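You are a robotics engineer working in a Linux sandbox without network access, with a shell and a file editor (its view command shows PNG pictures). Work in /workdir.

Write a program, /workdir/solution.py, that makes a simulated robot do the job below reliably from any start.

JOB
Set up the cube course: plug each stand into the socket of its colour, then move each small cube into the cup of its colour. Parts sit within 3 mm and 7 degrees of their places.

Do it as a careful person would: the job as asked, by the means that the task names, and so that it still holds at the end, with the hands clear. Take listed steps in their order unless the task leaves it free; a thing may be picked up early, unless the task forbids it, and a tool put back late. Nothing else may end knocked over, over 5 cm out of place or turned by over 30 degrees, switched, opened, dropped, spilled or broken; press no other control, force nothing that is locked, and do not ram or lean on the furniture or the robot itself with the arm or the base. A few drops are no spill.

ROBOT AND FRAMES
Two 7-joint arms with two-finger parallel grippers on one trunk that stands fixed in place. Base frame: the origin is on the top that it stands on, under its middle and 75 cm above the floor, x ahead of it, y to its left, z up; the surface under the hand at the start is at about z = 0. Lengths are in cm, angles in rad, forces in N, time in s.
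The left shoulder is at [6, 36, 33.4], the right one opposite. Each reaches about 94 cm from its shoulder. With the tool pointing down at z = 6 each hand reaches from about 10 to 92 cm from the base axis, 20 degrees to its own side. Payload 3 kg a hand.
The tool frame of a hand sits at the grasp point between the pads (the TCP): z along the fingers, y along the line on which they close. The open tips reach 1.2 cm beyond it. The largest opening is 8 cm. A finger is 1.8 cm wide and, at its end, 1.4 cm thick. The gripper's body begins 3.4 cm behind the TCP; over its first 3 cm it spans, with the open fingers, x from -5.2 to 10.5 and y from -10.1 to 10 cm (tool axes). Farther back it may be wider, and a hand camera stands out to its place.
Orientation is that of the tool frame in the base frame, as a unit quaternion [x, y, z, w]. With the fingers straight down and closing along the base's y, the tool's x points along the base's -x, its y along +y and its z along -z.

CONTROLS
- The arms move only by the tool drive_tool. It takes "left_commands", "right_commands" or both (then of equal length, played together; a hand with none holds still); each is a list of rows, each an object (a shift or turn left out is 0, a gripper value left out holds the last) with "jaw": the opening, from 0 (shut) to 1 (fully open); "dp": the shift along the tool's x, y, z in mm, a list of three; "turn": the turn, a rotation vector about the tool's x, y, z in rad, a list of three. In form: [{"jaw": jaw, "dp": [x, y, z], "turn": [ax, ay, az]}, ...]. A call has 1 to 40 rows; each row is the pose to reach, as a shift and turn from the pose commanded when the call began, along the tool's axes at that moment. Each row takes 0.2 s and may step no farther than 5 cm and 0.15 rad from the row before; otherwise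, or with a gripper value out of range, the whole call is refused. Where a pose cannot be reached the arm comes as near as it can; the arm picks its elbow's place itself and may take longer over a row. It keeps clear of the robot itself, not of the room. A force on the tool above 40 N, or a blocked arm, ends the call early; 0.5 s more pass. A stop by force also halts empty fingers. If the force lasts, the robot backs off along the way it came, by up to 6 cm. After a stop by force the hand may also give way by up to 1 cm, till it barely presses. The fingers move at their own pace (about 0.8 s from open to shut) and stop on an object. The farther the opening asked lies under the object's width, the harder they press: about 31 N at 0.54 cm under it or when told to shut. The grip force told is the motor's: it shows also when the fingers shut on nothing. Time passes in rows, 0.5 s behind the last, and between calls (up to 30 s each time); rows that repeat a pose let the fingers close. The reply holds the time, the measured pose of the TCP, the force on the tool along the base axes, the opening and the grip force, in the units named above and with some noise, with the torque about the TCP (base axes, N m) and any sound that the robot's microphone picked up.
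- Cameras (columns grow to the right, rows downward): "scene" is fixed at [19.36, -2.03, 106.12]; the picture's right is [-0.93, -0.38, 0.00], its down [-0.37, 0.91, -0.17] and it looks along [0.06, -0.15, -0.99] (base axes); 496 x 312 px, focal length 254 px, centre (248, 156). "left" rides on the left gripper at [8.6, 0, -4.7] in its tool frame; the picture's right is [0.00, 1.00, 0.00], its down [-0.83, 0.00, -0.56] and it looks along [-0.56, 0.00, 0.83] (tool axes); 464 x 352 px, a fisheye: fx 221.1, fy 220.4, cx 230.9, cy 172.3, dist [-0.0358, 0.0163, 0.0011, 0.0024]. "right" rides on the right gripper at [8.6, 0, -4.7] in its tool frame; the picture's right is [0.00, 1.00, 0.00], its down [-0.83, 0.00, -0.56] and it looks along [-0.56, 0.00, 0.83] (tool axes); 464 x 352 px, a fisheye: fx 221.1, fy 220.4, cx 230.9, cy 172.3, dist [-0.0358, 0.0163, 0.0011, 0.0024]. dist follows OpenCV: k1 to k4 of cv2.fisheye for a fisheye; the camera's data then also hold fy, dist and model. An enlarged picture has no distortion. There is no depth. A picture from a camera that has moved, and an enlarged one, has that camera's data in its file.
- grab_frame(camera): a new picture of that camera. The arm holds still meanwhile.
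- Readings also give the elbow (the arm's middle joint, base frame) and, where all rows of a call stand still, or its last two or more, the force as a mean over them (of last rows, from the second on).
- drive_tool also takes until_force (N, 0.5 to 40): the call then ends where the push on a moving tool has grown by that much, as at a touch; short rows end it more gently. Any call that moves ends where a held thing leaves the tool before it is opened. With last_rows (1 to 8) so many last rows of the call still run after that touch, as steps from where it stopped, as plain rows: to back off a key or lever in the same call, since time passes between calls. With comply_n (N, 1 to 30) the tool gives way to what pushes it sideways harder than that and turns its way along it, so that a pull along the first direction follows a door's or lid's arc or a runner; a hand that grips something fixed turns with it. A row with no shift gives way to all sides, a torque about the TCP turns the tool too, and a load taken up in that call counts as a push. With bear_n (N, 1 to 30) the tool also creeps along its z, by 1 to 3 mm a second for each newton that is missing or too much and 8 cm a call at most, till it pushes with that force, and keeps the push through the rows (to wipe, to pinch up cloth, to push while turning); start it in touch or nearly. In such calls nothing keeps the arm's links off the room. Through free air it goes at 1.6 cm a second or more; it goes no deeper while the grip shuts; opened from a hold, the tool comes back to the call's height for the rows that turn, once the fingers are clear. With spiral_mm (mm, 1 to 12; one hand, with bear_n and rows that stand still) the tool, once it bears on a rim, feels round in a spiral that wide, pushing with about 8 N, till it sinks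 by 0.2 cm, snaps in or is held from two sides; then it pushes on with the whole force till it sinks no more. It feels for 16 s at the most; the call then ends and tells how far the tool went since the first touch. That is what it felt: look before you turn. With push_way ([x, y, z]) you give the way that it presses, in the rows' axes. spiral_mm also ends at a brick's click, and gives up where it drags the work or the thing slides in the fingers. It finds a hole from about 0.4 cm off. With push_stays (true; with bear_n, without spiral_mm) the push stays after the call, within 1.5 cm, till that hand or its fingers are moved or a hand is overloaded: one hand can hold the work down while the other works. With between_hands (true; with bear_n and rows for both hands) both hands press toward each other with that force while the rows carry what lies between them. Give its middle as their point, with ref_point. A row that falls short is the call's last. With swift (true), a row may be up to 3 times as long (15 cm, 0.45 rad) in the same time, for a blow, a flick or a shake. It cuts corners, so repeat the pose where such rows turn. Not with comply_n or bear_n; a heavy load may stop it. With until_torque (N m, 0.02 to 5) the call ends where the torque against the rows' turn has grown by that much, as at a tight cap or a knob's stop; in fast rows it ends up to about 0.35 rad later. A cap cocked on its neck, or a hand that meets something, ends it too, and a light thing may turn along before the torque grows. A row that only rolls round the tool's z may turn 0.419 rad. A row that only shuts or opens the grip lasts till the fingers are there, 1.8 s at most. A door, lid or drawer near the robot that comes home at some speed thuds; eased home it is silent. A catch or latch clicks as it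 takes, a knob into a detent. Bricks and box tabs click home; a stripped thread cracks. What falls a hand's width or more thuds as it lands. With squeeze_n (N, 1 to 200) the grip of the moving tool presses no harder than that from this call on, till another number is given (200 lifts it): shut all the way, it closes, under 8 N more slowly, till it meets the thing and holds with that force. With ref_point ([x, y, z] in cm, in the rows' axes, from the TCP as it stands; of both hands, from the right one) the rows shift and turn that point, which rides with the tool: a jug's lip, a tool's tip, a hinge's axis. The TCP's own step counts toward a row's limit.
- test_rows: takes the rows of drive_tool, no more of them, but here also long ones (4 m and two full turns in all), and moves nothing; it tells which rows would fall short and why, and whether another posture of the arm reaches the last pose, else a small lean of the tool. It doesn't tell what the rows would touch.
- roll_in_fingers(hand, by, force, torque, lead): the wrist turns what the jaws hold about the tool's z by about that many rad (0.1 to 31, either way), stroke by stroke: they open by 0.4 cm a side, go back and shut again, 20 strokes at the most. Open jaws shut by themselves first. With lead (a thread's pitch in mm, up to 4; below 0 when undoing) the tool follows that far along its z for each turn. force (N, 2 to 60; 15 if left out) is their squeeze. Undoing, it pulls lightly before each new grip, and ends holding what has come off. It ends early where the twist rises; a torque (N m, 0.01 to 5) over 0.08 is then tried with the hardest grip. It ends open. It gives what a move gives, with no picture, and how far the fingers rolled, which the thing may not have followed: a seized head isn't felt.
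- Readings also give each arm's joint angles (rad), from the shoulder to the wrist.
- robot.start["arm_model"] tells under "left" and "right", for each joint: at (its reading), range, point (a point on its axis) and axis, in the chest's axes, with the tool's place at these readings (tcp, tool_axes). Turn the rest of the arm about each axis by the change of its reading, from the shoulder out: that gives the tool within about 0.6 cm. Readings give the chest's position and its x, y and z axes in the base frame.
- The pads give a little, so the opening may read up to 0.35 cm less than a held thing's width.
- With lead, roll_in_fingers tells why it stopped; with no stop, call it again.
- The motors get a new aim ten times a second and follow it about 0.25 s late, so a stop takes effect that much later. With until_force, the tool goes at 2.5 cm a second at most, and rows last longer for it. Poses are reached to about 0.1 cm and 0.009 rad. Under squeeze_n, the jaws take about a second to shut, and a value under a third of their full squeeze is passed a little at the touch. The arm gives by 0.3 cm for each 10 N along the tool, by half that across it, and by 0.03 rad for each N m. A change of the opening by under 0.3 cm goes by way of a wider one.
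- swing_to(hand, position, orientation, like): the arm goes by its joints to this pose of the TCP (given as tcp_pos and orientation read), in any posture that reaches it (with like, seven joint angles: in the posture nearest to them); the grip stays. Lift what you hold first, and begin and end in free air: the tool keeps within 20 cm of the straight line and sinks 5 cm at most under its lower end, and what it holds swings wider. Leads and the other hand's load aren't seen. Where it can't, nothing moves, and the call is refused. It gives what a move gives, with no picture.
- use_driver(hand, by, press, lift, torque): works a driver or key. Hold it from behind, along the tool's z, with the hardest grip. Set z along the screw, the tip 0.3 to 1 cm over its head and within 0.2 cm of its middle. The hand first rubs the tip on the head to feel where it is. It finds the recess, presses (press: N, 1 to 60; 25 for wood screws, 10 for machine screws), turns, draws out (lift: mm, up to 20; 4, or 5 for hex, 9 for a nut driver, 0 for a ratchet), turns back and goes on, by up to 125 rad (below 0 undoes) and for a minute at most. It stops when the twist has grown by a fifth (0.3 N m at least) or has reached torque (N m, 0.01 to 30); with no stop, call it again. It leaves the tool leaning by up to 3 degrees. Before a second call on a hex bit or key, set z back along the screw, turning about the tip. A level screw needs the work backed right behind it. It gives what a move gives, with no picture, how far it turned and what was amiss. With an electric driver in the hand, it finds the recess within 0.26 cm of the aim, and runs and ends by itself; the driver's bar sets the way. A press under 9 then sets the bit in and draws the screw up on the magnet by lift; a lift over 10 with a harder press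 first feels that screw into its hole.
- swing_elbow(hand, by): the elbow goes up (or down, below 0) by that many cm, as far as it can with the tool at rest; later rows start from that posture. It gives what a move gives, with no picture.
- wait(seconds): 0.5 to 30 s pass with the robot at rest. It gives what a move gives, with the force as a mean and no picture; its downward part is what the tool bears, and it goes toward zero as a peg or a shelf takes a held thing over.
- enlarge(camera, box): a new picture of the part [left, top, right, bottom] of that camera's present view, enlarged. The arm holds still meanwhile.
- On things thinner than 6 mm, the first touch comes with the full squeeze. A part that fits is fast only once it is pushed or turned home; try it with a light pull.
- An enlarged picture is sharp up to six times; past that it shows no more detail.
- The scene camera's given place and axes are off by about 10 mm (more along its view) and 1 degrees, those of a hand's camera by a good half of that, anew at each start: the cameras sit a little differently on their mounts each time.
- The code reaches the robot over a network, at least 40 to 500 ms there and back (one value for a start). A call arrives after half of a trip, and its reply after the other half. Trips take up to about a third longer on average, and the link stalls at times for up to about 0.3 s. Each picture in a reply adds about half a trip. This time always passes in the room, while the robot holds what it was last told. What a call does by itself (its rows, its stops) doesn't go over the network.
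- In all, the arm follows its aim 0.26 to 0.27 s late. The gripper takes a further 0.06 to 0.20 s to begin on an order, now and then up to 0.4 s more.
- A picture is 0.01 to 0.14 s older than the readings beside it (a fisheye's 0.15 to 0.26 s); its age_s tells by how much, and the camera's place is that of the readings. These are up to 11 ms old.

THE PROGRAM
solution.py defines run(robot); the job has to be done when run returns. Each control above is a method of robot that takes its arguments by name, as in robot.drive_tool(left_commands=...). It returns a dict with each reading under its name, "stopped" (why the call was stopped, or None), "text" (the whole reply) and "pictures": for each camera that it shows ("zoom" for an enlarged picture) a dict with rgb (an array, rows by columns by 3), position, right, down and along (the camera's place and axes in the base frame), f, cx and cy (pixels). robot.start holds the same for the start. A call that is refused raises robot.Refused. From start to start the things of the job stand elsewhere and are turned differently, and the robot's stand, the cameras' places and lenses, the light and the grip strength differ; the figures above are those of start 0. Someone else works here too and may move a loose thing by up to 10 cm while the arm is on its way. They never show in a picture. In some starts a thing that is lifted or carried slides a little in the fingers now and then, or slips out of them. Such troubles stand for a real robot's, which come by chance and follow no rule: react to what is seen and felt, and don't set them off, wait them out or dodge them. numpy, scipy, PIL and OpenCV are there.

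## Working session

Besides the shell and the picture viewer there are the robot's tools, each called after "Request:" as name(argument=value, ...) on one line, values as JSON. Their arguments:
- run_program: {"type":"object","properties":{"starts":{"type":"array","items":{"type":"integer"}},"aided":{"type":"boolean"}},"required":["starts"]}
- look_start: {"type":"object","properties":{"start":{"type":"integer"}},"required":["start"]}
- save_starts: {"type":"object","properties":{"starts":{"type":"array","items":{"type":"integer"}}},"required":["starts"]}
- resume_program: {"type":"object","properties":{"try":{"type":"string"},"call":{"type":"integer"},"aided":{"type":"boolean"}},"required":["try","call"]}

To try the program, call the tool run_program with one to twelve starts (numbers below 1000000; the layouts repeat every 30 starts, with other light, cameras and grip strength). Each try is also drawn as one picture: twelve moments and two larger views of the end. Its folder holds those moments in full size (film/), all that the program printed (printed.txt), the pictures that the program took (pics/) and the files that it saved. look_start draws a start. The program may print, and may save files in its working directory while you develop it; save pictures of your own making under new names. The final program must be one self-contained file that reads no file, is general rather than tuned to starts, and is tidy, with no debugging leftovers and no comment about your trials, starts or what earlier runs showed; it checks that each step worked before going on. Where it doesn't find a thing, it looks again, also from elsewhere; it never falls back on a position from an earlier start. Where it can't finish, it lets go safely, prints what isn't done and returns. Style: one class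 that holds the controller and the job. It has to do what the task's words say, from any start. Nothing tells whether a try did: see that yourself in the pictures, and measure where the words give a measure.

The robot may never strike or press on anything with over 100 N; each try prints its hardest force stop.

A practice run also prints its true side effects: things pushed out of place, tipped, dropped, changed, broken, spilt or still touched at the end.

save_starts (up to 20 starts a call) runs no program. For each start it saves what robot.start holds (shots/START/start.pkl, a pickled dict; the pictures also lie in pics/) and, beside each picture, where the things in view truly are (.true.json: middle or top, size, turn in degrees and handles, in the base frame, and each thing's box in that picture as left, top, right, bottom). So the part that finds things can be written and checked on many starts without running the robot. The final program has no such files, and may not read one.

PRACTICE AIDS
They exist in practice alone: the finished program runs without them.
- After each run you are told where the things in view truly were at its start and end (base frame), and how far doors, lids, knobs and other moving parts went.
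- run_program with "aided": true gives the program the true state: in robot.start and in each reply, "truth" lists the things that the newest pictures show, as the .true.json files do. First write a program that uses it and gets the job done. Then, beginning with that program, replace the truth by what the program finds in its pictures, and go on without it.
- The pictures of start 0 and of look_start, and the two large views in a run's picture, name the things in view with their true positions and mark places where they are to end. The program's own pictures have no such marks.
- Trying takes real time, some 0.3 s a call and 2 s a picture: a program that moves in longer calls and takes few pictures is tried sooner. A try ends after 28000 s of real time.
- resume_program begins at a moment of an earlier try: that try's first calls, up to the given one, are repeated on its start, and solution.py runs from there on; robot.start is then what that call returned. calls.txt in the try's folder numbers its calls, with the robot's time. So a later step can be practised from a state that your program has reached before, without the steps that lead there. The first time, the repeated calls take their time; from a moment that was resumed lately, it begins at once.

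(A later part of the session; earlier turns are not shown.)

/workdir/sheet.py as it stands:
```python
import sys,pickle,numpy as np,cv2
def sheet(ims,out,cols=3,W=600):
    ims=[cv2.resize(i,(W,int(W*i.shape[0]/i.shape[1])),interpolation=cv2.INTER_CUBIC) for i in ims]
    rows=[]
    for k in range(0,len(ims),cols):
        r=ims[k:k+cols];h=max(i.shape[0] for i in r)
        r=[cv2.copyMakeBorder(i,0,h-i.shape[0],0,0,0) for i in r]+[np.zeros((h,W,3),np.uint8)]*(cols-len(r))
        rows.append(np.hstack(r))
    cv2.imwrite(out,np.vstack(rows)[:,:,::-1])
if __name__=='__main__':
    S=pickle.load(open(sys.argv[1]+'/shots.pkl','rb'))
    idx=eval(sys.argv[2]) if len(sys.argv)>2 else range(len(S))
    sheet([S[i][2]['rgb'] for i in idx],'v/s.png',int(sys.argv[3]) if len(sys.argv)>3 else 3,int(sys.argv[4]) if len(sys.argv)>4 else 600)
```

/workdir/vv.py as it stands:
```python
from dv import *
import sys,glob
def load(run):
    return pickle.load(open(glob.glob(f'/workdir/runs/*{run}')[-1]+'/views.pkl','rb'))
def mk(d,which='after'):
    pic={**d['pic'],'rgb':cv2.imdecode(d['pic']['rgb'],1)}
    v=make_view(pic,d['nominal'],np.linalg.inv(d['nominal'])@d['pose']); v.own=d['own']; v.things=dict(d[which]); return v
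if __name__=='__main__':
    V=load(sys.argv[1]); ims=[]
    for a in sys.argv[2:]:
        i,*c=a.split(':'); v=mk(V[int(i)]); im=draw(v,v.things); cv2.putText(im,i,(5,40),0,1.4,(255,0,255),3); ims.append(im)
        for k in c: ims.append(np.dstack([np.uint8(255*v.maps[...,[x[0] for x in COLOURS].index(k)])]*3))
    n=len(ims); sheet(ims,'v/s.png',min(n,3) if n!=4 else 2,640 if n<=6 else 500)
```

View /workdir/v/s.png

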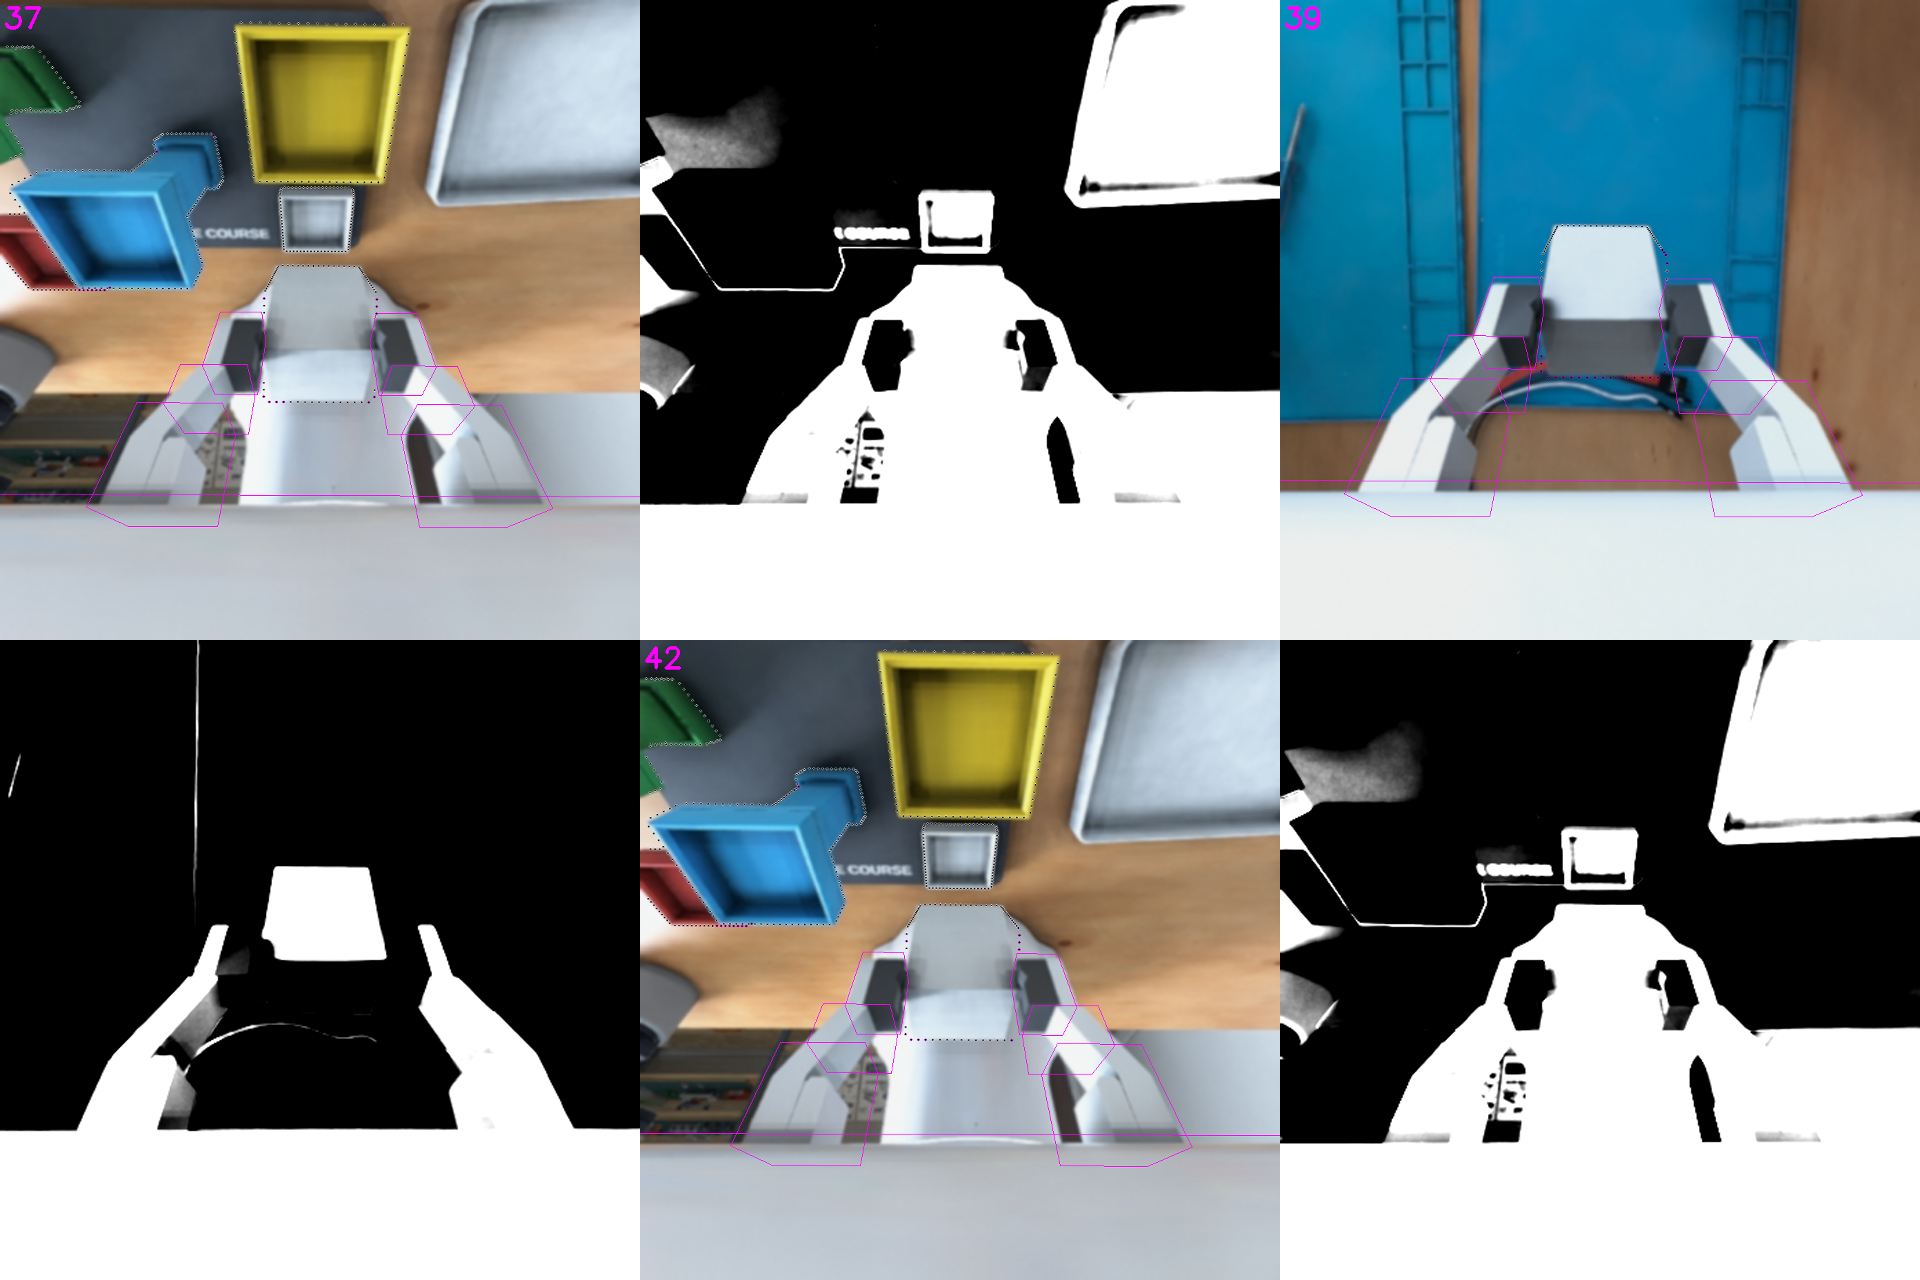

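```bash
cd /workdir && cat t10.py; cat dv.py; for s in 31 36 38 32 43 50 39 48 35 40; do echo $s; grep MOUNT runs/015_start$s/log.txt; done; sed -n 1,30p runs/015_start40/log.txt | cut -c1-200
```

```text
from vv import *
for run in sys.argv[1:]:
    V=load(run); seen=set()
    for d in V[4:]:
        if d['hand'] in seen or np.allclose(d['nominal'],d['pose']): continue
        m=np.linalg.inv(d['nominal'])@d['pose']
        if d is V[6] or d is V[7] or d is V[8]: continue
        seen.add(d['hand']); print(run,d['hand'],m[:3,3],np.degrees(rotvec(m)), _p(d['before'][PLATE]) if 0 else desc(d['before'][PLATE]))
from main import *
from sheet import sheet
import pickle,time
np.set_printoptions(precision=3,suppress=True,linewidth=160)
CAM=frame((8.6,0,-4.7),Rotation.from_matrix(np.array([[0,1,0],[-.827,0,-.562],[-.562,0,.827]]).T).as_matrix())
def own(view,opening=8):
    tool=view.nominal@np.linalg.inv(CAM)
    return apply(tool,np.array([block(*b) for b in finger_boxes(opening)]))
def draw(view,things,k=2):
    im=cv2.resize(np.clip(view.rgb,0,255).astype(np.uint8),None,fx=k,fy=k,interpolation=cv2.INTER_CUBIC)
    for s in view.own:
        h=cv2.convexHull(np.int32(np.clip(project(view,s),-3000,3000)*k)); cv2.polylines(im,[h],True,(255,0,255),1)
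    for name,pose in things.items():
        line=outline(view,name,pose)
        if len(line.points)<1: continue
        off,clear=find_edges(view,line,0.15)
        for p,c in zip(line.pixels,clear):
            q=(p+.5)*k-.5
            cv2.circle(im,(int(q[0]*16),int(q[1]*16)),20,(255,255,255) if c else (255,0,255),-1,cv2.LINE_AA,4)
            cv2.circle(im,(int(q[0]*16),int(q[1]*16)),10,(0,0,0),-1,cv2.LINE_AA,4)
    return im
def desc(p): return '%s yaw %.2f tilt %.2f'%(p[:3,3],yaw_of(p),tilt_of(p))
31
MOUNT right [ 0.59 -0.08  0.57] [-0.23 -0.34 -0.02]
MOUNT left [-0.24 -0.48 -0.1 ] [-0.09  0.46 -0.63]
36
MOUNT right [-0.37  0.27 -0.13] [-0.06  0.21  0.09]
MOUNT left [ 0.48 -0.31  0.91] [ 0.59 -0.23 -0.5 ]
38
MOUNT right [-0.15 -0.07 -0.62] [ 0.1  -0.21 -0.04]
MOUNT left [-0.4  -0.05  0.82] [-0.09  0.07  0.13]
32
MOUNT right [-0.07 -0.14  0.71] [-0.9   0.13 -0.11]
MOUNT left [-0.51  0.14  0.78] [ 0.16 -0.07 -0.62]
43
MOUNT right [-0.91  0.33 -0.37] [-0.17 -0.61 -0.2 ]
MOUNT left [ 0.06 -0.4   1.73] [ 0.48 -0.6  -0.75]
50
MOUNT right [-0.26 -0.06  0.25] [-0.08 -0.41  0.01]
MOUNT left [-0.1  -0.57 -0.64] [0.32 0.39 0.01]
39
MOUNT right [ 0.58  0.4  -0.64] [0.26 0.11 0.03]
MOUNT left [ 0.1  -0.41 -0.66] [-0.17 -0.2  -0.24]
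48
MOUNT right [-0.14 -0.16  0.1 ] [0.45 0.29 0.11]
MOUNT left [-0.16 -0.5  -0.22] [ 0.19  0.35 -0.39]
35
MOUNT right [-0.09  0.04  1.08] [-0.22  0.04  0.59]
MOUNT left [-0.27  0.24 -0.15] [0.9  0.39 0.42]
40
MOUNT right [-0.25 -0.27 -0.04] [-0.18 -0.68  0.14]
MOUNT left [-0.25 -1.18 -0.09] [0.12 0.1  0.01]
>survey
 #1 swing t3  [44.59 28.21 37.75] y-40.0 t0.2 F [-0.5, 0.0, -0.6] w 8.0 j3 0.00  
 #2 swing t5  [ 49.6  -40.34  31.12] y34.6 t0.4 F [-0.4, 0.9, -0.3] w 8.0 j3 -0.01  
 >calibrate
  #4 drive t9  [ 32.13 -20.28  30.51] y76.4 t14.9 F [0.3, 0.8, 0.4] w 8.0 j3 0.30  
  #5 LOOK view0 f224
  #7 drive t11  [ 29.37 -19.48  30.56] y76.3 t20.2 F [0.0, -0.7, -0.7] w 8.0 j3 0.37  
  #8 LOOK view1 f528
  #10 drive t14  [ 28.9  -19.01  15.5 ] y90.7 t14.9 F [-0.9, 0.0, -0.2] w 8.0 j3 0.44  
  #11 LOOK view2 f251
  #13 drive t19  [ 29.02 -48.23  18.12] y91.1 t42.8 F [0.3, -0.1, -0.2] w 8.0 j3 0.44  
  #14 LOOK view3 f561
 #16 drive t25  [ 43.13 -22.93  28.5 ] y24.9 t10.0 F [0.4, 0.1, 0.1] w 8.0 j3 1.19  
 #17 LOOK view4 f253
 #18 swing t28  [ 49.58 -40.36  31.11] y34.4 t0.4 F [-0.7, 0.4, 0.0] w 8.0 j3 -0.01  
 #20 drive t32  [ 52.93 -47.72  28.5 ] y-8.8 t9.9 F [-0.2, 0.4, 0.9] w 8.0 j3 -0.02  
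 #21 LOOK view5 f253
 #22 swing t35  [ 33.94 -83.47  36.68] y-1.4 t4.6 F [-0.3, 0.3, -0.3] w 8.0 j3 -1.34  
 #23 swing t38  [41.61 -4.54 31.45] y-77.4 t5.1 F [-0.3, 1.0, -0.2] w 8.0 j3 0.05  
 >calibrate
  #25 drive t42  [ 28.18 -25.12  30.36] y-113.4 t20.0 F [-0.1, 0.0, 0.0] w 8.0 j3 0.18  
  #26 LOOK view6 f525
  #28 drive t46  [ 31.45 -24.88  15.43] y-48.3 t15.0 F [-0.4, -0.3, 0.6] w 8.0 j3 0.07  
  #29 LOOK view7 f252
  #31 drive t54  [ 36.32 -22.37  17.56] y-178.1 t17.9 F [-0.1, -0.3, -0.1] w 8.0 j3 0.55  
  #32 LOOK view8 f316
 #34 drive t63  [ 47.54 -12.88  28.43] y-75.6 t9.8 F [-0.1, 0.1, -0.9] w 8.0 j3 0.17  
 #35 LOOK view9 f257
 #37 drive t66  [28.38  1.46 28.42] y-41.5 t10.2 F [-0.3, -0.3, -0.2] w 8.0 j3 0.15  
 #38 LOOK view10 f259
```

```bash
cd /workdir && OMP_NUM_THREADS=1 python vv.py 015_start40 0 1 2 3 4 5
```

```text
(no output)
```

View /workdir/v/s.png

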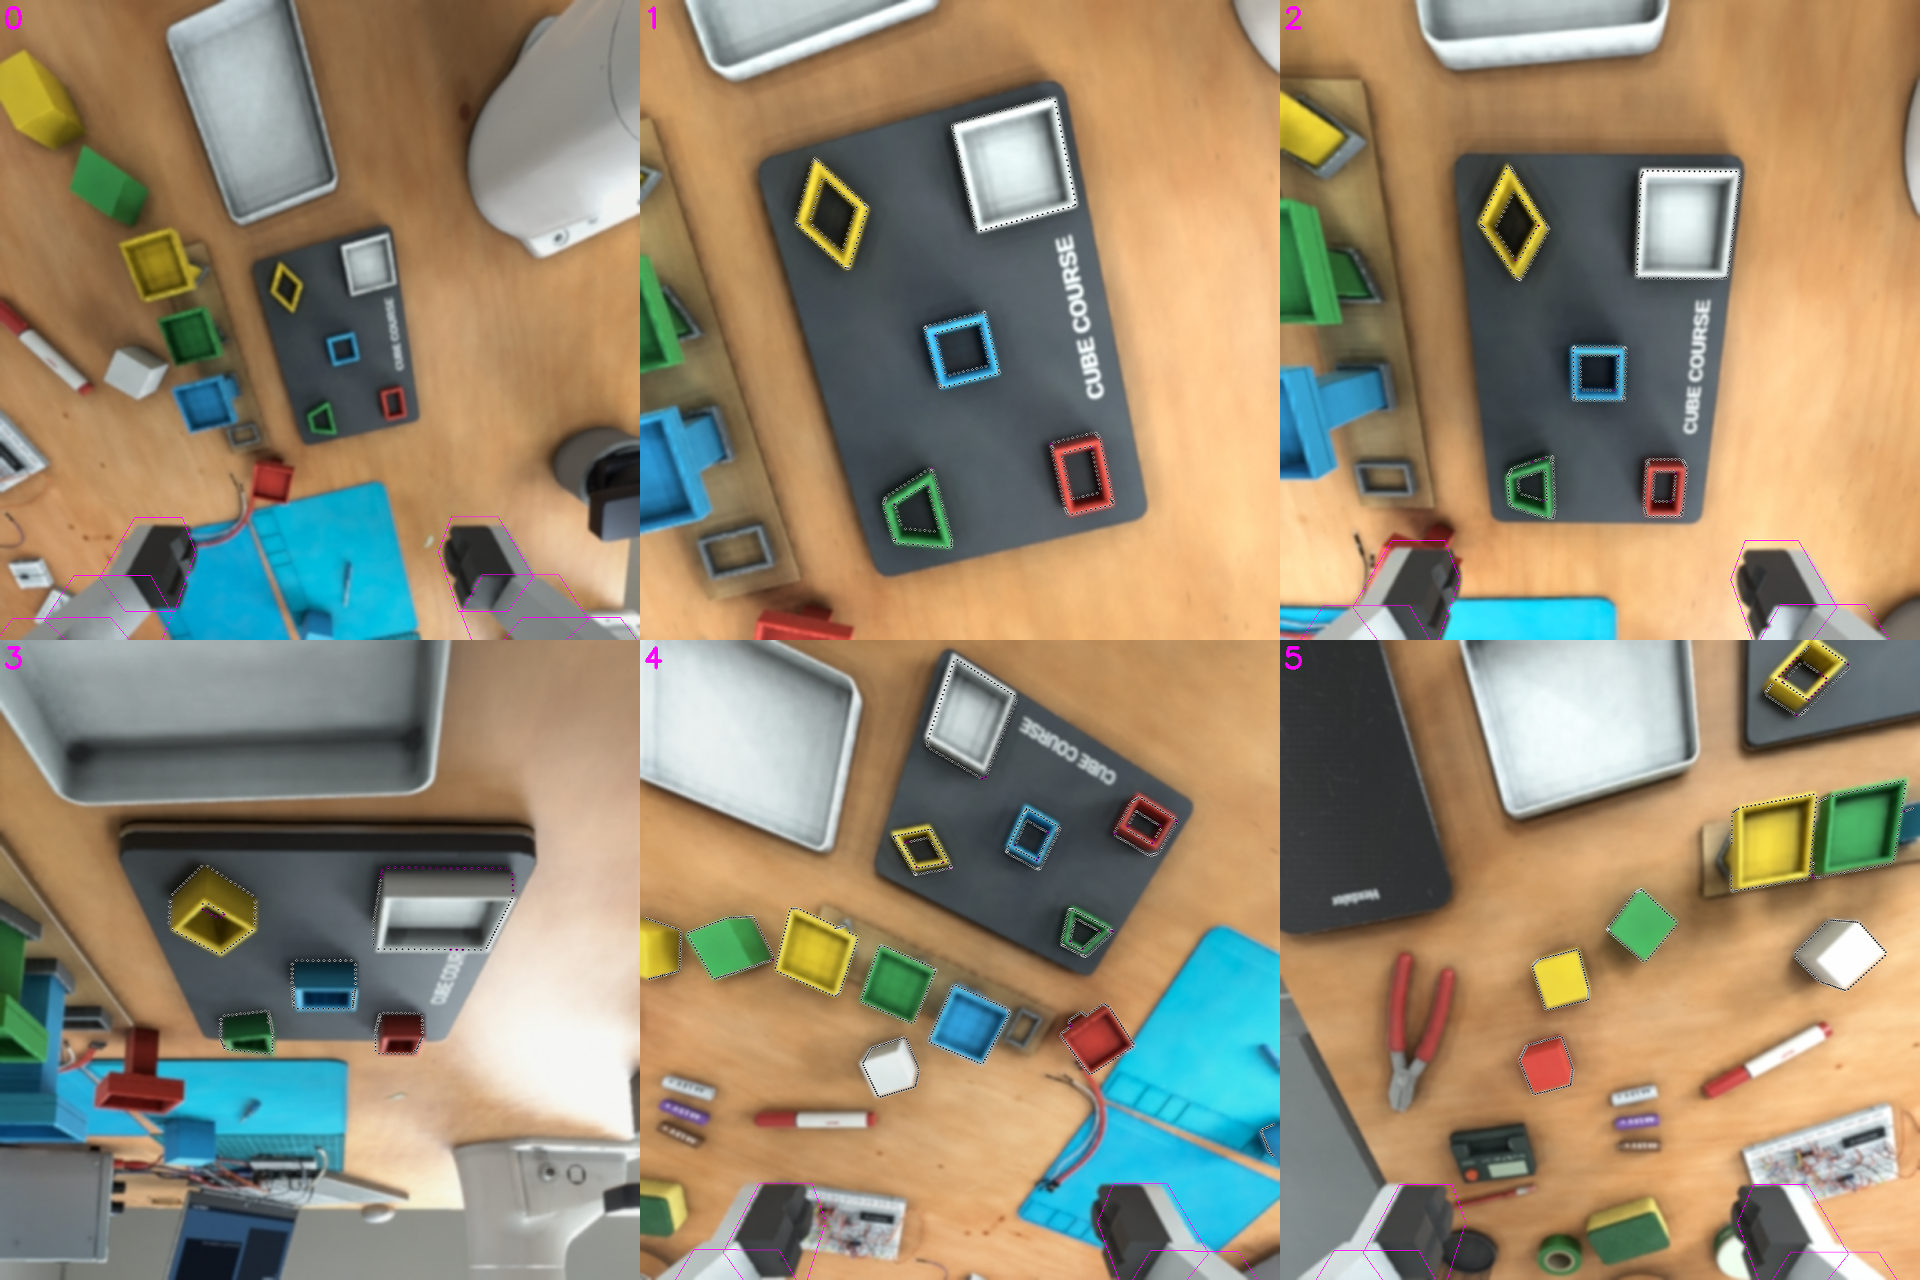

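```bash
cd /workdir && grep -n "" runs/015_start38/log.txt | awk '/>move rc/{f=1} f' | sed -n 1,60p | cut -c1-180; OMP_NUM_THREADS=1 python vv.py 015_start38 36:r 37:r 43:y
```

```text
213:>move rc
214: >choose <generator object cheapest at 
215:  #147 drive t225  [ 20.92 -30.13  23.99] y-179.5 t0.5 F [0.9, -0.3, 0.5] w 4.52 j3 0.73  
216:  #148 swing t228  [44.67 28.2  37.83] y-39.9 t0.6 F [0.4, -0.1, 0.2] w 4.52 j3 0.01  
217:  #149 swing t231  [ 49.62 -40.33  31.12] y34.2 t0.4 F [0.7, -0.1, 0.4] w 8.02 j3 -0.01  
218: <choose plan(right c5.2 drop0.00 grip[ 0.31  0.   -0.5 ] pick [ 51.23 -44.     3.2 ] y26.1 t20.1 place [ 19.57 -14.85   8.47] y90.4 t20.0)
219: >pick plan(right c5.2 drop0.00 grip[ 0.31  0.   -0.5 ] pick [ 51.23 -44.     3.2 ] y26.1 t20.1 place [ 19.57 -14.85   8.47] y90.4 t20.0)
220:  #151 drive t234  [ 51.08 -44.     9.22] y26.2 t20.3 F [0.1, -0.6, 0.2] w 5.33 j3 -0.01  
221:  #152 LOOK view31 f306
222:  track rc  [ 51.12 -43.98   3.86] y26.3 t0.2 moved [-0.    0.07  0.08] 0.2 score 0.99/1.00 
223:  #153 drive t236  [ 51.2  -43.9    6.26] y26.6 t19.7 F [1.2, 0.5, 0.2] w 5.33 j3 -0.01  
224:  #154 drive t238 {'until_force': 5} [ 51.34 -44.02   3.28] y26.1 t20.2 F [1.4, 0.1, 0.4] w 5.33 j3 -0.02  
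225:  #155 drive t239 {'until_force': 6} [ 51.26 -43.97   3.33] y26.1 t20.0 F [0.0, 0.8, -0.1] w 5.33 j3 -0.02  
226:  #156 drive t240  [ 51.26 -43.95   3.29] y26.1 t20.0 F [0.3, -0.6, -0.8] w 3.96 j3 -0.02  
227:  #157 drive t242  [ 51.21 -44.02   9.24] y26.1 t20.0 F [0.5, 0.4, 0.1] w 3.96 j3 -0.01  
228: >place [4] rs
229:  >hover_over [4]
230:   #159 drive t248  [ 19.43 -14.96  14.47] y90.7 t19.8 F [-0.2, -0.2, -0.4] w 3.96 j3 0.52  
231:  <hover_over plan(right c2.2 drop0.00 grip[ 0.33  0.   -0.49] pick - place [ 19.57 -14.83   8.48] y90.4 t20.0)
232:  #160 LOOK view32 f219
233:  grip [ 0.33  0.03 -0.53] change [ 0.01  0.03 -0.04] [ 0.02  0.31 -0.08] score 0.99/0.72  | base [-0.04  0.14 -0.  ] 0.42 score 0.94/0.44
234:  >lower [ 19.56 -14.69   8.44] y89.9 t19.7 1.00 0.00
235:   #161 drive t249  [ 19.56 -14.62  11.13] y90.2 t19.8 F [-1.3, 0.2, -0.1] w 3.96 j3 0.57  
236:   #162 drive t251 {'until_force': 5} [ 19.51 -14.7    9.85] y89.8 t19.8 F [-0.3, -0.1, 0.2] w 3.96 j3 0.58  
237:   #163 drive t252 {'until_force': 6} [ 19.6  -14.72   9.84] y89.8 t19.8 F [-0.8, 0.4, 1.1] w 3.96 j3 0.58  
238:   #164 drive t253 {'until_force': 6} [ 19.6  -14.62   9.94] y89.8 t19.8 F [-0.2, 0.3, 0.0] w 3.96 j3 0.58  
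239:   #165 drive t254 {'until_force': 6} [ 19.49 -14.76   9.94] y90.1 t19.2 F [-0.1, 0.6, -0.1] w 3.96 j3 0.58  
240:   #166 drive t255 {'until_force': 8} [ 19.59 -14.76   8.31] y89.8 t19.5 F [0.9, -0.5, 0.0] w 3.96 j3 0.60 STOP stopped in row 2 (right hand): the force on the tool changed by 
241:  <lower True
242:  >release [ 19.53 -14.83   9.04] y90.0 t0.0
243:   #167 drive t256  [ 19.59 -14.76   8.31] y89.8 t19.5 F [1.0, 0.3, 0.1] w 5.26 j3 0.60  
244:   #168 drive t258  [ 19.55 -14.75  14.38] y89.8 t19.5 F [0.7, 0.0, 0.5] w 5.26 j3 0.53  
245:   #169 LOOK view33 f302
246:   track rc  [ 19.55 -14.9    8.95] y89.8 t0.2 moved [ 0.03 -0.08 -0.12] 0.3 score 0.98/0.58 
247:>move gc
248: >choose <generator object cheapest at 
249: <choose plan(right c1.0 drop0.00 grip[-0.    0.   -0.55] pick [ 50.47 -52.58   3.45] y-4.2 t0.2 place [ 28.37 -14.9    9.7 ] y90.4 t0.0)
250: >pick plan(right c1.0 drop0.00 grip[-0.    0.   -0.55] pick [ 50.47 -52.58   3.45] y-4.2 t0.2 place [ 28.37 -14.9    9.7 ] y90.4 t0.0)
251:  #171 drive t266  [ 50.36 -52.67   9.45] y-4.2 t0.2 F [-0.2, 1.2, 0.2] w 5.26 j3 -0.11  
252:  #172 LOOK view34 f301
253:  track gc  [ 50.41 -52.53   3.9 ] y-2.0 t0.1 moved [-0.06  0.04 -0.1 ] 2.2 score 1.00/1.00 
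254:  #173 drive t268  [ 50.39 -52.62   6.24] y-2.1 t0.2 F [0.6, -0.3, -0.7] w 5.26 j3 -0.08  
255:  #174 drive t270 {'until_force': 5} [ 50.45 -52.51   3.44] y-2.1 t0.2 F [-0.5, 0.0, -0.5] w 5.26 j3 -0.07  
256:  #175 drive t271  [ 50.48 -52.53   3.45] y-2.1 t0.3 F [-0.7, 0.6, -0.1] w 3.97 j3 -0.07  
257:  #176 drive t273  [ 50.41 -52.43   9.44] y-2.1 t0.3 F [1.0, 0.0, -1.4] w 3.97 j3 -0.11  
258: >place [4] gs
259:  >hover_over [4]
260:   #178 drive t278  [ 28.3  -14.88  15.78] y90.2 t0.3 F [0.0, 1.1, 0.0] w 3.97 j3 0.33  
261:  <hover_over plan(right c0.9 drop0.00 grip[ 0.07 -0.   -0.45] pick - place [ 28.37 -14.83   9.79] y90.4 t0.2)
262:  #179 LOOK view35 f204
263:  grip [ 0.    0.03 -0.51] change [-0.07  0.03 -0.06] [-0.1   0.63  0.1 ] score 0.99/0.69  | base [-0.05  0.04 -0.01] 0.49 score 0.97/0.60
264:  >lower [ 28.36 -14.85   9.73] y90.0 t0.4 1.00 0.00
265:   #180 drive t280  [ 28.42 -14.87  12.35] y90.2 t0.4 F [-0.5, -1.2, -0.4] w 3.97 j3 0.34  
266:   #181 drive t281 {'until_force': 5} [ 28.31 -14.87  11.26] y90.2 t0.4 F [-0.2, -0.3, 0.3] w 3.97 j3 0.35  
267:   #182 drive t282 {'until_force': 6} [ 28.42 -14.85  11.13] y90.2 t0.4 F [-0.7, 0.3, 0.2] w 3.97 j3 0.35  
268:   #183 drive t283 {'until_force': 6} [ 28.42 -14.85  11.14] y90.2 t0.4 F [-0.5, -0.8, -0.1] w 3.97 j3 0.35  
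269:   #184 drive t284 {'until_force': 6} [ 28.31 -14.85  11.22] y90.2 t0.4 F [-0.3, -0.2, -0.2] w 3.97 j3 0.35  
270:   #185 drive t286 {'until_force': 8} [ 28.35 -14.76   9.62] y89.7 t0.3 F [0.5, -0.9, 0.6] w 3.97 j3 0.36 STOP stopped in row 2 (right hand): the force on the tool changed by a
271:  <lower True
272:  >release [ 28.32 -14.86  10.24] y89.9 t0.0
```

View /workdir/v/s.png

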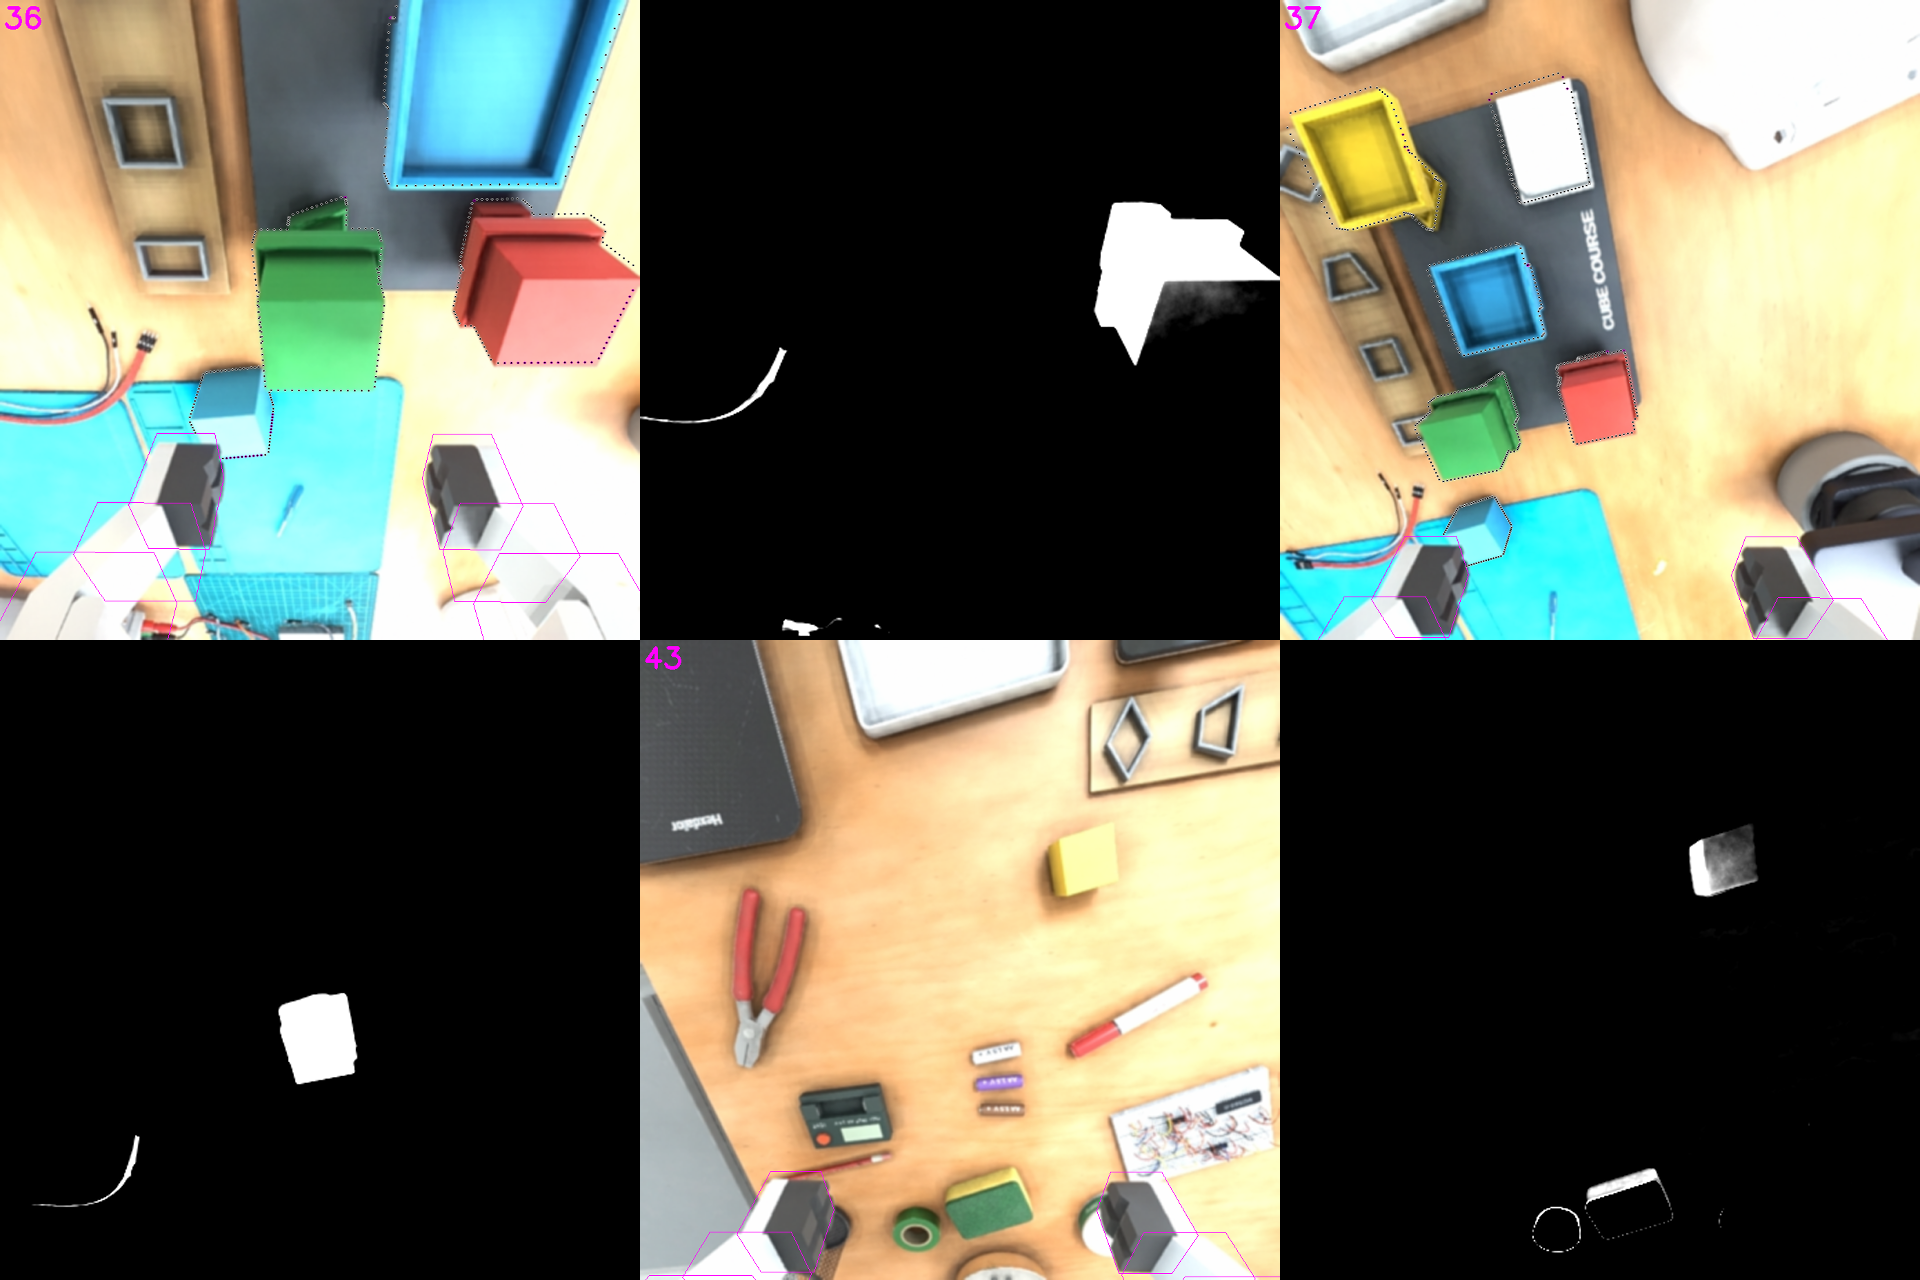

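```bash
cd /workdir && echo 43; grep -n -B8 -A4 "fell short" runs/015_start43/log.txt | head -24 | cut -c1-200; echo 31; grep -n -B8 -A6 "no way there" runs/015_start31/log.txt | head -24 | cut -c1-200; echo 50; grep -n -B22 -A3 "can't be put" runs/015_start50/log.txt | head -30 | cut -c1-220; echo 39; grep -n -B9 -A22 "met something" runs/015_start39/log.txt | head -34 | cut -c1-200
```

```text
43
4- >calibrate
5-  #4 drive t9  [ 31.99 -20.03  30.56] y76.6 t15.2 F [-0.3, -0.1, 0.3] w 8.03 j3 0.31  
6-  #5 LOOK view0 f224
7-  #7 drive t12  [ 22.54 -14.96  30.64] y92.9 t19.9 F [0.3, 0.0, -0.1] w 8.03 j3 0.47  
8-  #8 LOOK view1 f532
9-  #10 drive t14  [ 21.92 -14.78  15.17] y107.6 t15.2 F [-0.2, -0.1, -0.7] w 8.03 j3 0.56  
10-  #11 LOOK view2 f252
11-  #13 drive t17  [ 30.35 -26.72  16.61] y107.9 t13.0 F [0.2, -0.1, -0.2] w 8.03 j3 1.26  
12:  !! RuntimeError('the hand fell short of its aim')
13: !! RuntimeError('the hand fell short of its aim')
14->recover
15- #14 drive t18  [ 30.32 -26.72  16.62] y107.8 t12.9 F [-0.1, -0.6, 0.1] w 8.03 j3 1.26  
16- #15 drive t19  [ 30.24 -26.87  17.61] y107.9 t13.0 F [0.9, -0.2, 0.1] w 8.03 j3 1.22  
17->survey
31
386-  >release [ 19.61 -19.91   9.03] y90.6 t0.0
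387-   #243 drive t440  [ 19.6  -19.76   8.25] y91.1 t29.1 F [0.1, 0.7, 0.5] w 5.34 j3 0.58  
388-   #244 drive t441  [ 19.61 -19.74  14.17] y91.1 t29.1 F [0.4, -0.5, 0.4] w 5.34 j3 0.52  
389-   #245 LOOK view48 f258
390-   track rc  [ 19.57 -20.02   9.03] y90.3 t0.7 moved [-0.04 -0.1  -0.02] 0.8 score 0.93/0.57 
391->move gc
392- >choose <generator object cheapest at 
393-  #246 drive t446  [ 19.63 -19.69  24.04] y91.1 t29.1 F [-0.6, -0.5, 0.0] w 5.34 j3 0.41  
394:  !! Refused('it found no way there; nothing moved')
395: !! Refused('it found no way there; nothing moved')
396->recover
397- #247 drive t447  [ 19.64 -19.69  24.03] y91.1 t29.1 F [0.0, -0.4, -0.5] w 5.95 j3 0.42  
398- #248 drive t448  [ 19.59 -19.76  25.07] y91.1 t29.1 F [0.5, -0.3, 0.8] w 5.95 j3 0.41  
399->move gc
400- >choose <generator object cheapest at 
401-  #249 swing t454  [ 33.88 -83.59  36.68] y-1.1 t4.4 F [-0.3, 0.0, 0.5] w 5.95 j3 -1.35  
50
33- locate gs [4, 5, 9, 10] ev 0.88 [ 38.62 -22.76   6.54] y-90.2 t0.3 1.3s
34- locate rs [4, 5, 9, 10] ev 0.85 [48.24 -4.45  2.77] y2.6 t62.2 1.5s
35- locate wc [4, 5, 9, 10] ev 1.15 [ 47.43 -17.71   3.97] y13.4 t0.4 1.0s
36- locate rc [4, 5, 9, 10] ev 1.11 [ 53.09 -10.6    3.85] y72.9 t0.2 1.0s
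37- locate gc [4, 5, 9, 10] ev 1.18 [ 55.23 -47.48   3.81] y12.4 t0.2 0.6s
38- locate yc [4, 5, 9, 10] ev 1.04 [ 42.24 -38.43   3.93] y17.3 t0.1 0.5s
39- locate bc [4, 5, 9, 10] ev 0.69 [28.53  2.81  4.17] y31.3 t0.4 0.4s
40->move rs
41- >choose <generator object cheapest at 
42- <choose plan(left c7.5 drop0.00 grip[-0.96  0.    0.09] pick [47.48 -4.48  3.36] y2.8 t32.2 place [20.4  -9.92  5.65] y-179.6 t30.0)
43- >pick plan(left c7.5 drop0.00 grip[-0.96  0.    0.09] pick [47.48 -4.48  3.36] y2.8 t32.2 place [20.4  -9.92  5.65] y-179.6 t30.0)
44-  #40 drive t74  [47.19 -4.35  9.52] y2.9 t32.1 F [0.5, 0.4, 0.2] w 6.02 j3 0.05  
45-  #41 LOOK view11 f312
46-  track rs  [48.16 -4.35  2.78] y3.7 t63.6 moved [-0.08  0.1   0.01] 1.7 score 0.97/1.00 [ 1.69 -1.69]
47-  #42 drive t76  [47.72 -4.51  6.3 ] y3.6 t33.5 F [-1.3, 0.1, -0.3] w 6.02 j3 0.05  
48-  #43 drive t78 {'until_force': 5} [47.34 -4.2   3.41] y3.6 t33.5 F [0.2, 0.6, -0.5] w 6.02 j3 0.03  
49-  #44 drive t79 {'until_force': 6} [47.39 -4.41  3.37] y3.7 t33.9 F [0.4, -0.3, 0.2] w 6.02 j3 0.04  
50-  #45 drive t81  [47.43 -4.44  3.38] y3.6 t34.0 F [-0.4, 0.4, 2.4] w 4.73 j3 0.04  
51-  #46 drive t82  [47.42 -4.61  9.45] y3.7 t33.9 F [-0.1, 0.6, 0.4] w 4.73 j3 0.04  
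52- >place [2] cp
53-  >hover_over [2]
54-   #47 test: left hand would fall short: row 5, 6 (row 5: the arm would meet the robot's body; short by 1.3 cm and 1.396 rad; another posture of the arm reaches the last pose)
55:   !! RuntimeError("the red stand can't be put down as it is held")
56:  !! RuntimeError("the red stand can't be put down as it is held")
57: !! RuntimeError("the red stand can't be put down as it is held")
58->recover
59- >resting_places rs
60-  #49 drive t89  [ 48.22 -10.05  28.25] y-93.6 t10.1 F [-0.3, -0.3, -0.7] w 4.73 j3 0.21  
39
330-  #224 swing t394  [41.62 -4.45 31.44] y-77.2 t5.4 F [-0.5, 0.2, 0.8] w 5.34 j3 0.03  
331-  #225 test: left hand would fall short: row 14 (row 14: the arm would meet the other arm; short by 4.9 cm and 0.0 rad; another posture of the arm reaches the last pose)
332- <choose plan(left c2.8 drop0.00 grip[ 0.   -0.   -0.55] pick [25.71 14.87  3.88] y-97.6 t0.1 place [ 23.99 -22.5   12.07] y-179.6 t0.0)
333- >pick plan(left c2.8 drop0.00 grip[ 0.   -0.   -0.55] pick [25.71 14.87  3.88] y-97.6 t0.1 place [ 23.99 -22.5   12.07] y-179.6 t0.0)
334-  #228 drive t399  [25.78 14.99  9.9 ] y-97.9 t0.2 F [-0.7, -0.1, 0.0] w 5.34 j3 -1.00  
335-  #229 LOOK view42 f301
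336-  track bc  [25.89 15.03  4.19] y82.1 t0.3 moved [ 0.18  0.16 -0.24] 0.4 score 1.00/1.00 
337-  #230 drive t401  [25.89 15.09  7.15] y-97.9 t0.2 F [1.2, -0.6, 0.5] w 5.34 j3 -1.48  
338-  #231 drive t403 {'until_force': 5} [25.87 15.    7.14] y-97.9 t0.2 F [0.6, -0.7, -0.2] w 5.34 j3 -1.49  
339:  !! RuntimeError('the fingers met something beside the blue cube')
340: !! RuntimeError('the fingers met something beside the blue cube')
341->recover
342- #232 drive t404  [25.86 15.05  7.13] y-97.9 t0.2 F [0.0, 0.1, 0.3] w 6.03 j3 -1.49  
343- #233 drive t406  [25.8  14.9  14.98] y-97.9 t0.2 F [-1.5, 0.3, -0.3] w 6.03 j3 -0.99  
344->move bc
345- >choose <generator object cheapest at 
346-  #234 drive t409  [25.85 14.75 23.96] y-97.8 t0.1 F [-0.7, 0.2, -0.6] w 6.03 j3 -0.77  
347-  #235 swing t412  [41.69 -4.57 31.42] y-77.3 t5.2 F [-0.6, -1.0, 0.7] w 6.03 j3 -0.04  
348- <choose plan(left c1.9 drop0.00 grip[ 0.    0.   -0.55] pick [25.89 15.02  3.64] y-7.9 t0.3 place [ 23.99 -22.5   12.07] y-179.6 t0.0)
349- >pick plan(left c1.9 drop0.00 grip[ 0.    0.   -0.55] pick [25.89 15.02  3.64] y-7.9 t0.3 place [ 23.99 -22.5   12.07] y-179.6 t0.0)
350-  #237 drive t417  [25.78 15.    9.6 ] y-7.8 t0.7 F [-0.5, -0.6, 0.7] w 5.36 j3 0.95  
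351-  #238 LOOK view43 f298
352-  track bc  [25.87 15.    4.23] y82.1 t0.1 moved [-0.02 -0.02  0.04] 0.4 score 0.93/1.00 
353-  #239 drive t420  [25.77 14.99  6.7 ] y-8.1 t0.3 F [0.2, -0.3, -0.3] w 5.36 j3 1.77  
354-  #240 drive t422 {'until_force': 5} [25.91 15.23  3.62] y-7.8 t0.3 F [-0.3, -0.4, -0.4] w 5.36 j3 1.99  
355-  #241 drive t423 {'until_force': 6} [25.93 14.92  3.74] y-7.8 t0.4 F [0.0, -0.9, -0.2] w 5.36 j3 1.98  
356-  #242 drive t425  [25.94 14.94  3.74] y-7.8 t0.4 F [0.2, 0.2, -0.1] w 3.92 j3 1.98  
357-  #243 drive t427  [25.9  14.88  9.73] y-7.8 t0.4 F [-0.4, -0.1, -1.1] w 3.92 j3 1.52  
358- >place [4] bs
359-  >hover_over [4]
360-   #245 drive t433  [ 23.87 -22.69  18.12] y-89.7 t0.2 F [0.0, -0.1, -0.1] w 3.92 j3 0.94  
361-  <hover_over plan(left c0.1 drop0.00 grip[ 0.08  0.   -0.49] pick - place [ 23.99 -22.57  12.13] y-89.6 t0.1)
362-  #246 LOOK view44 f206
```

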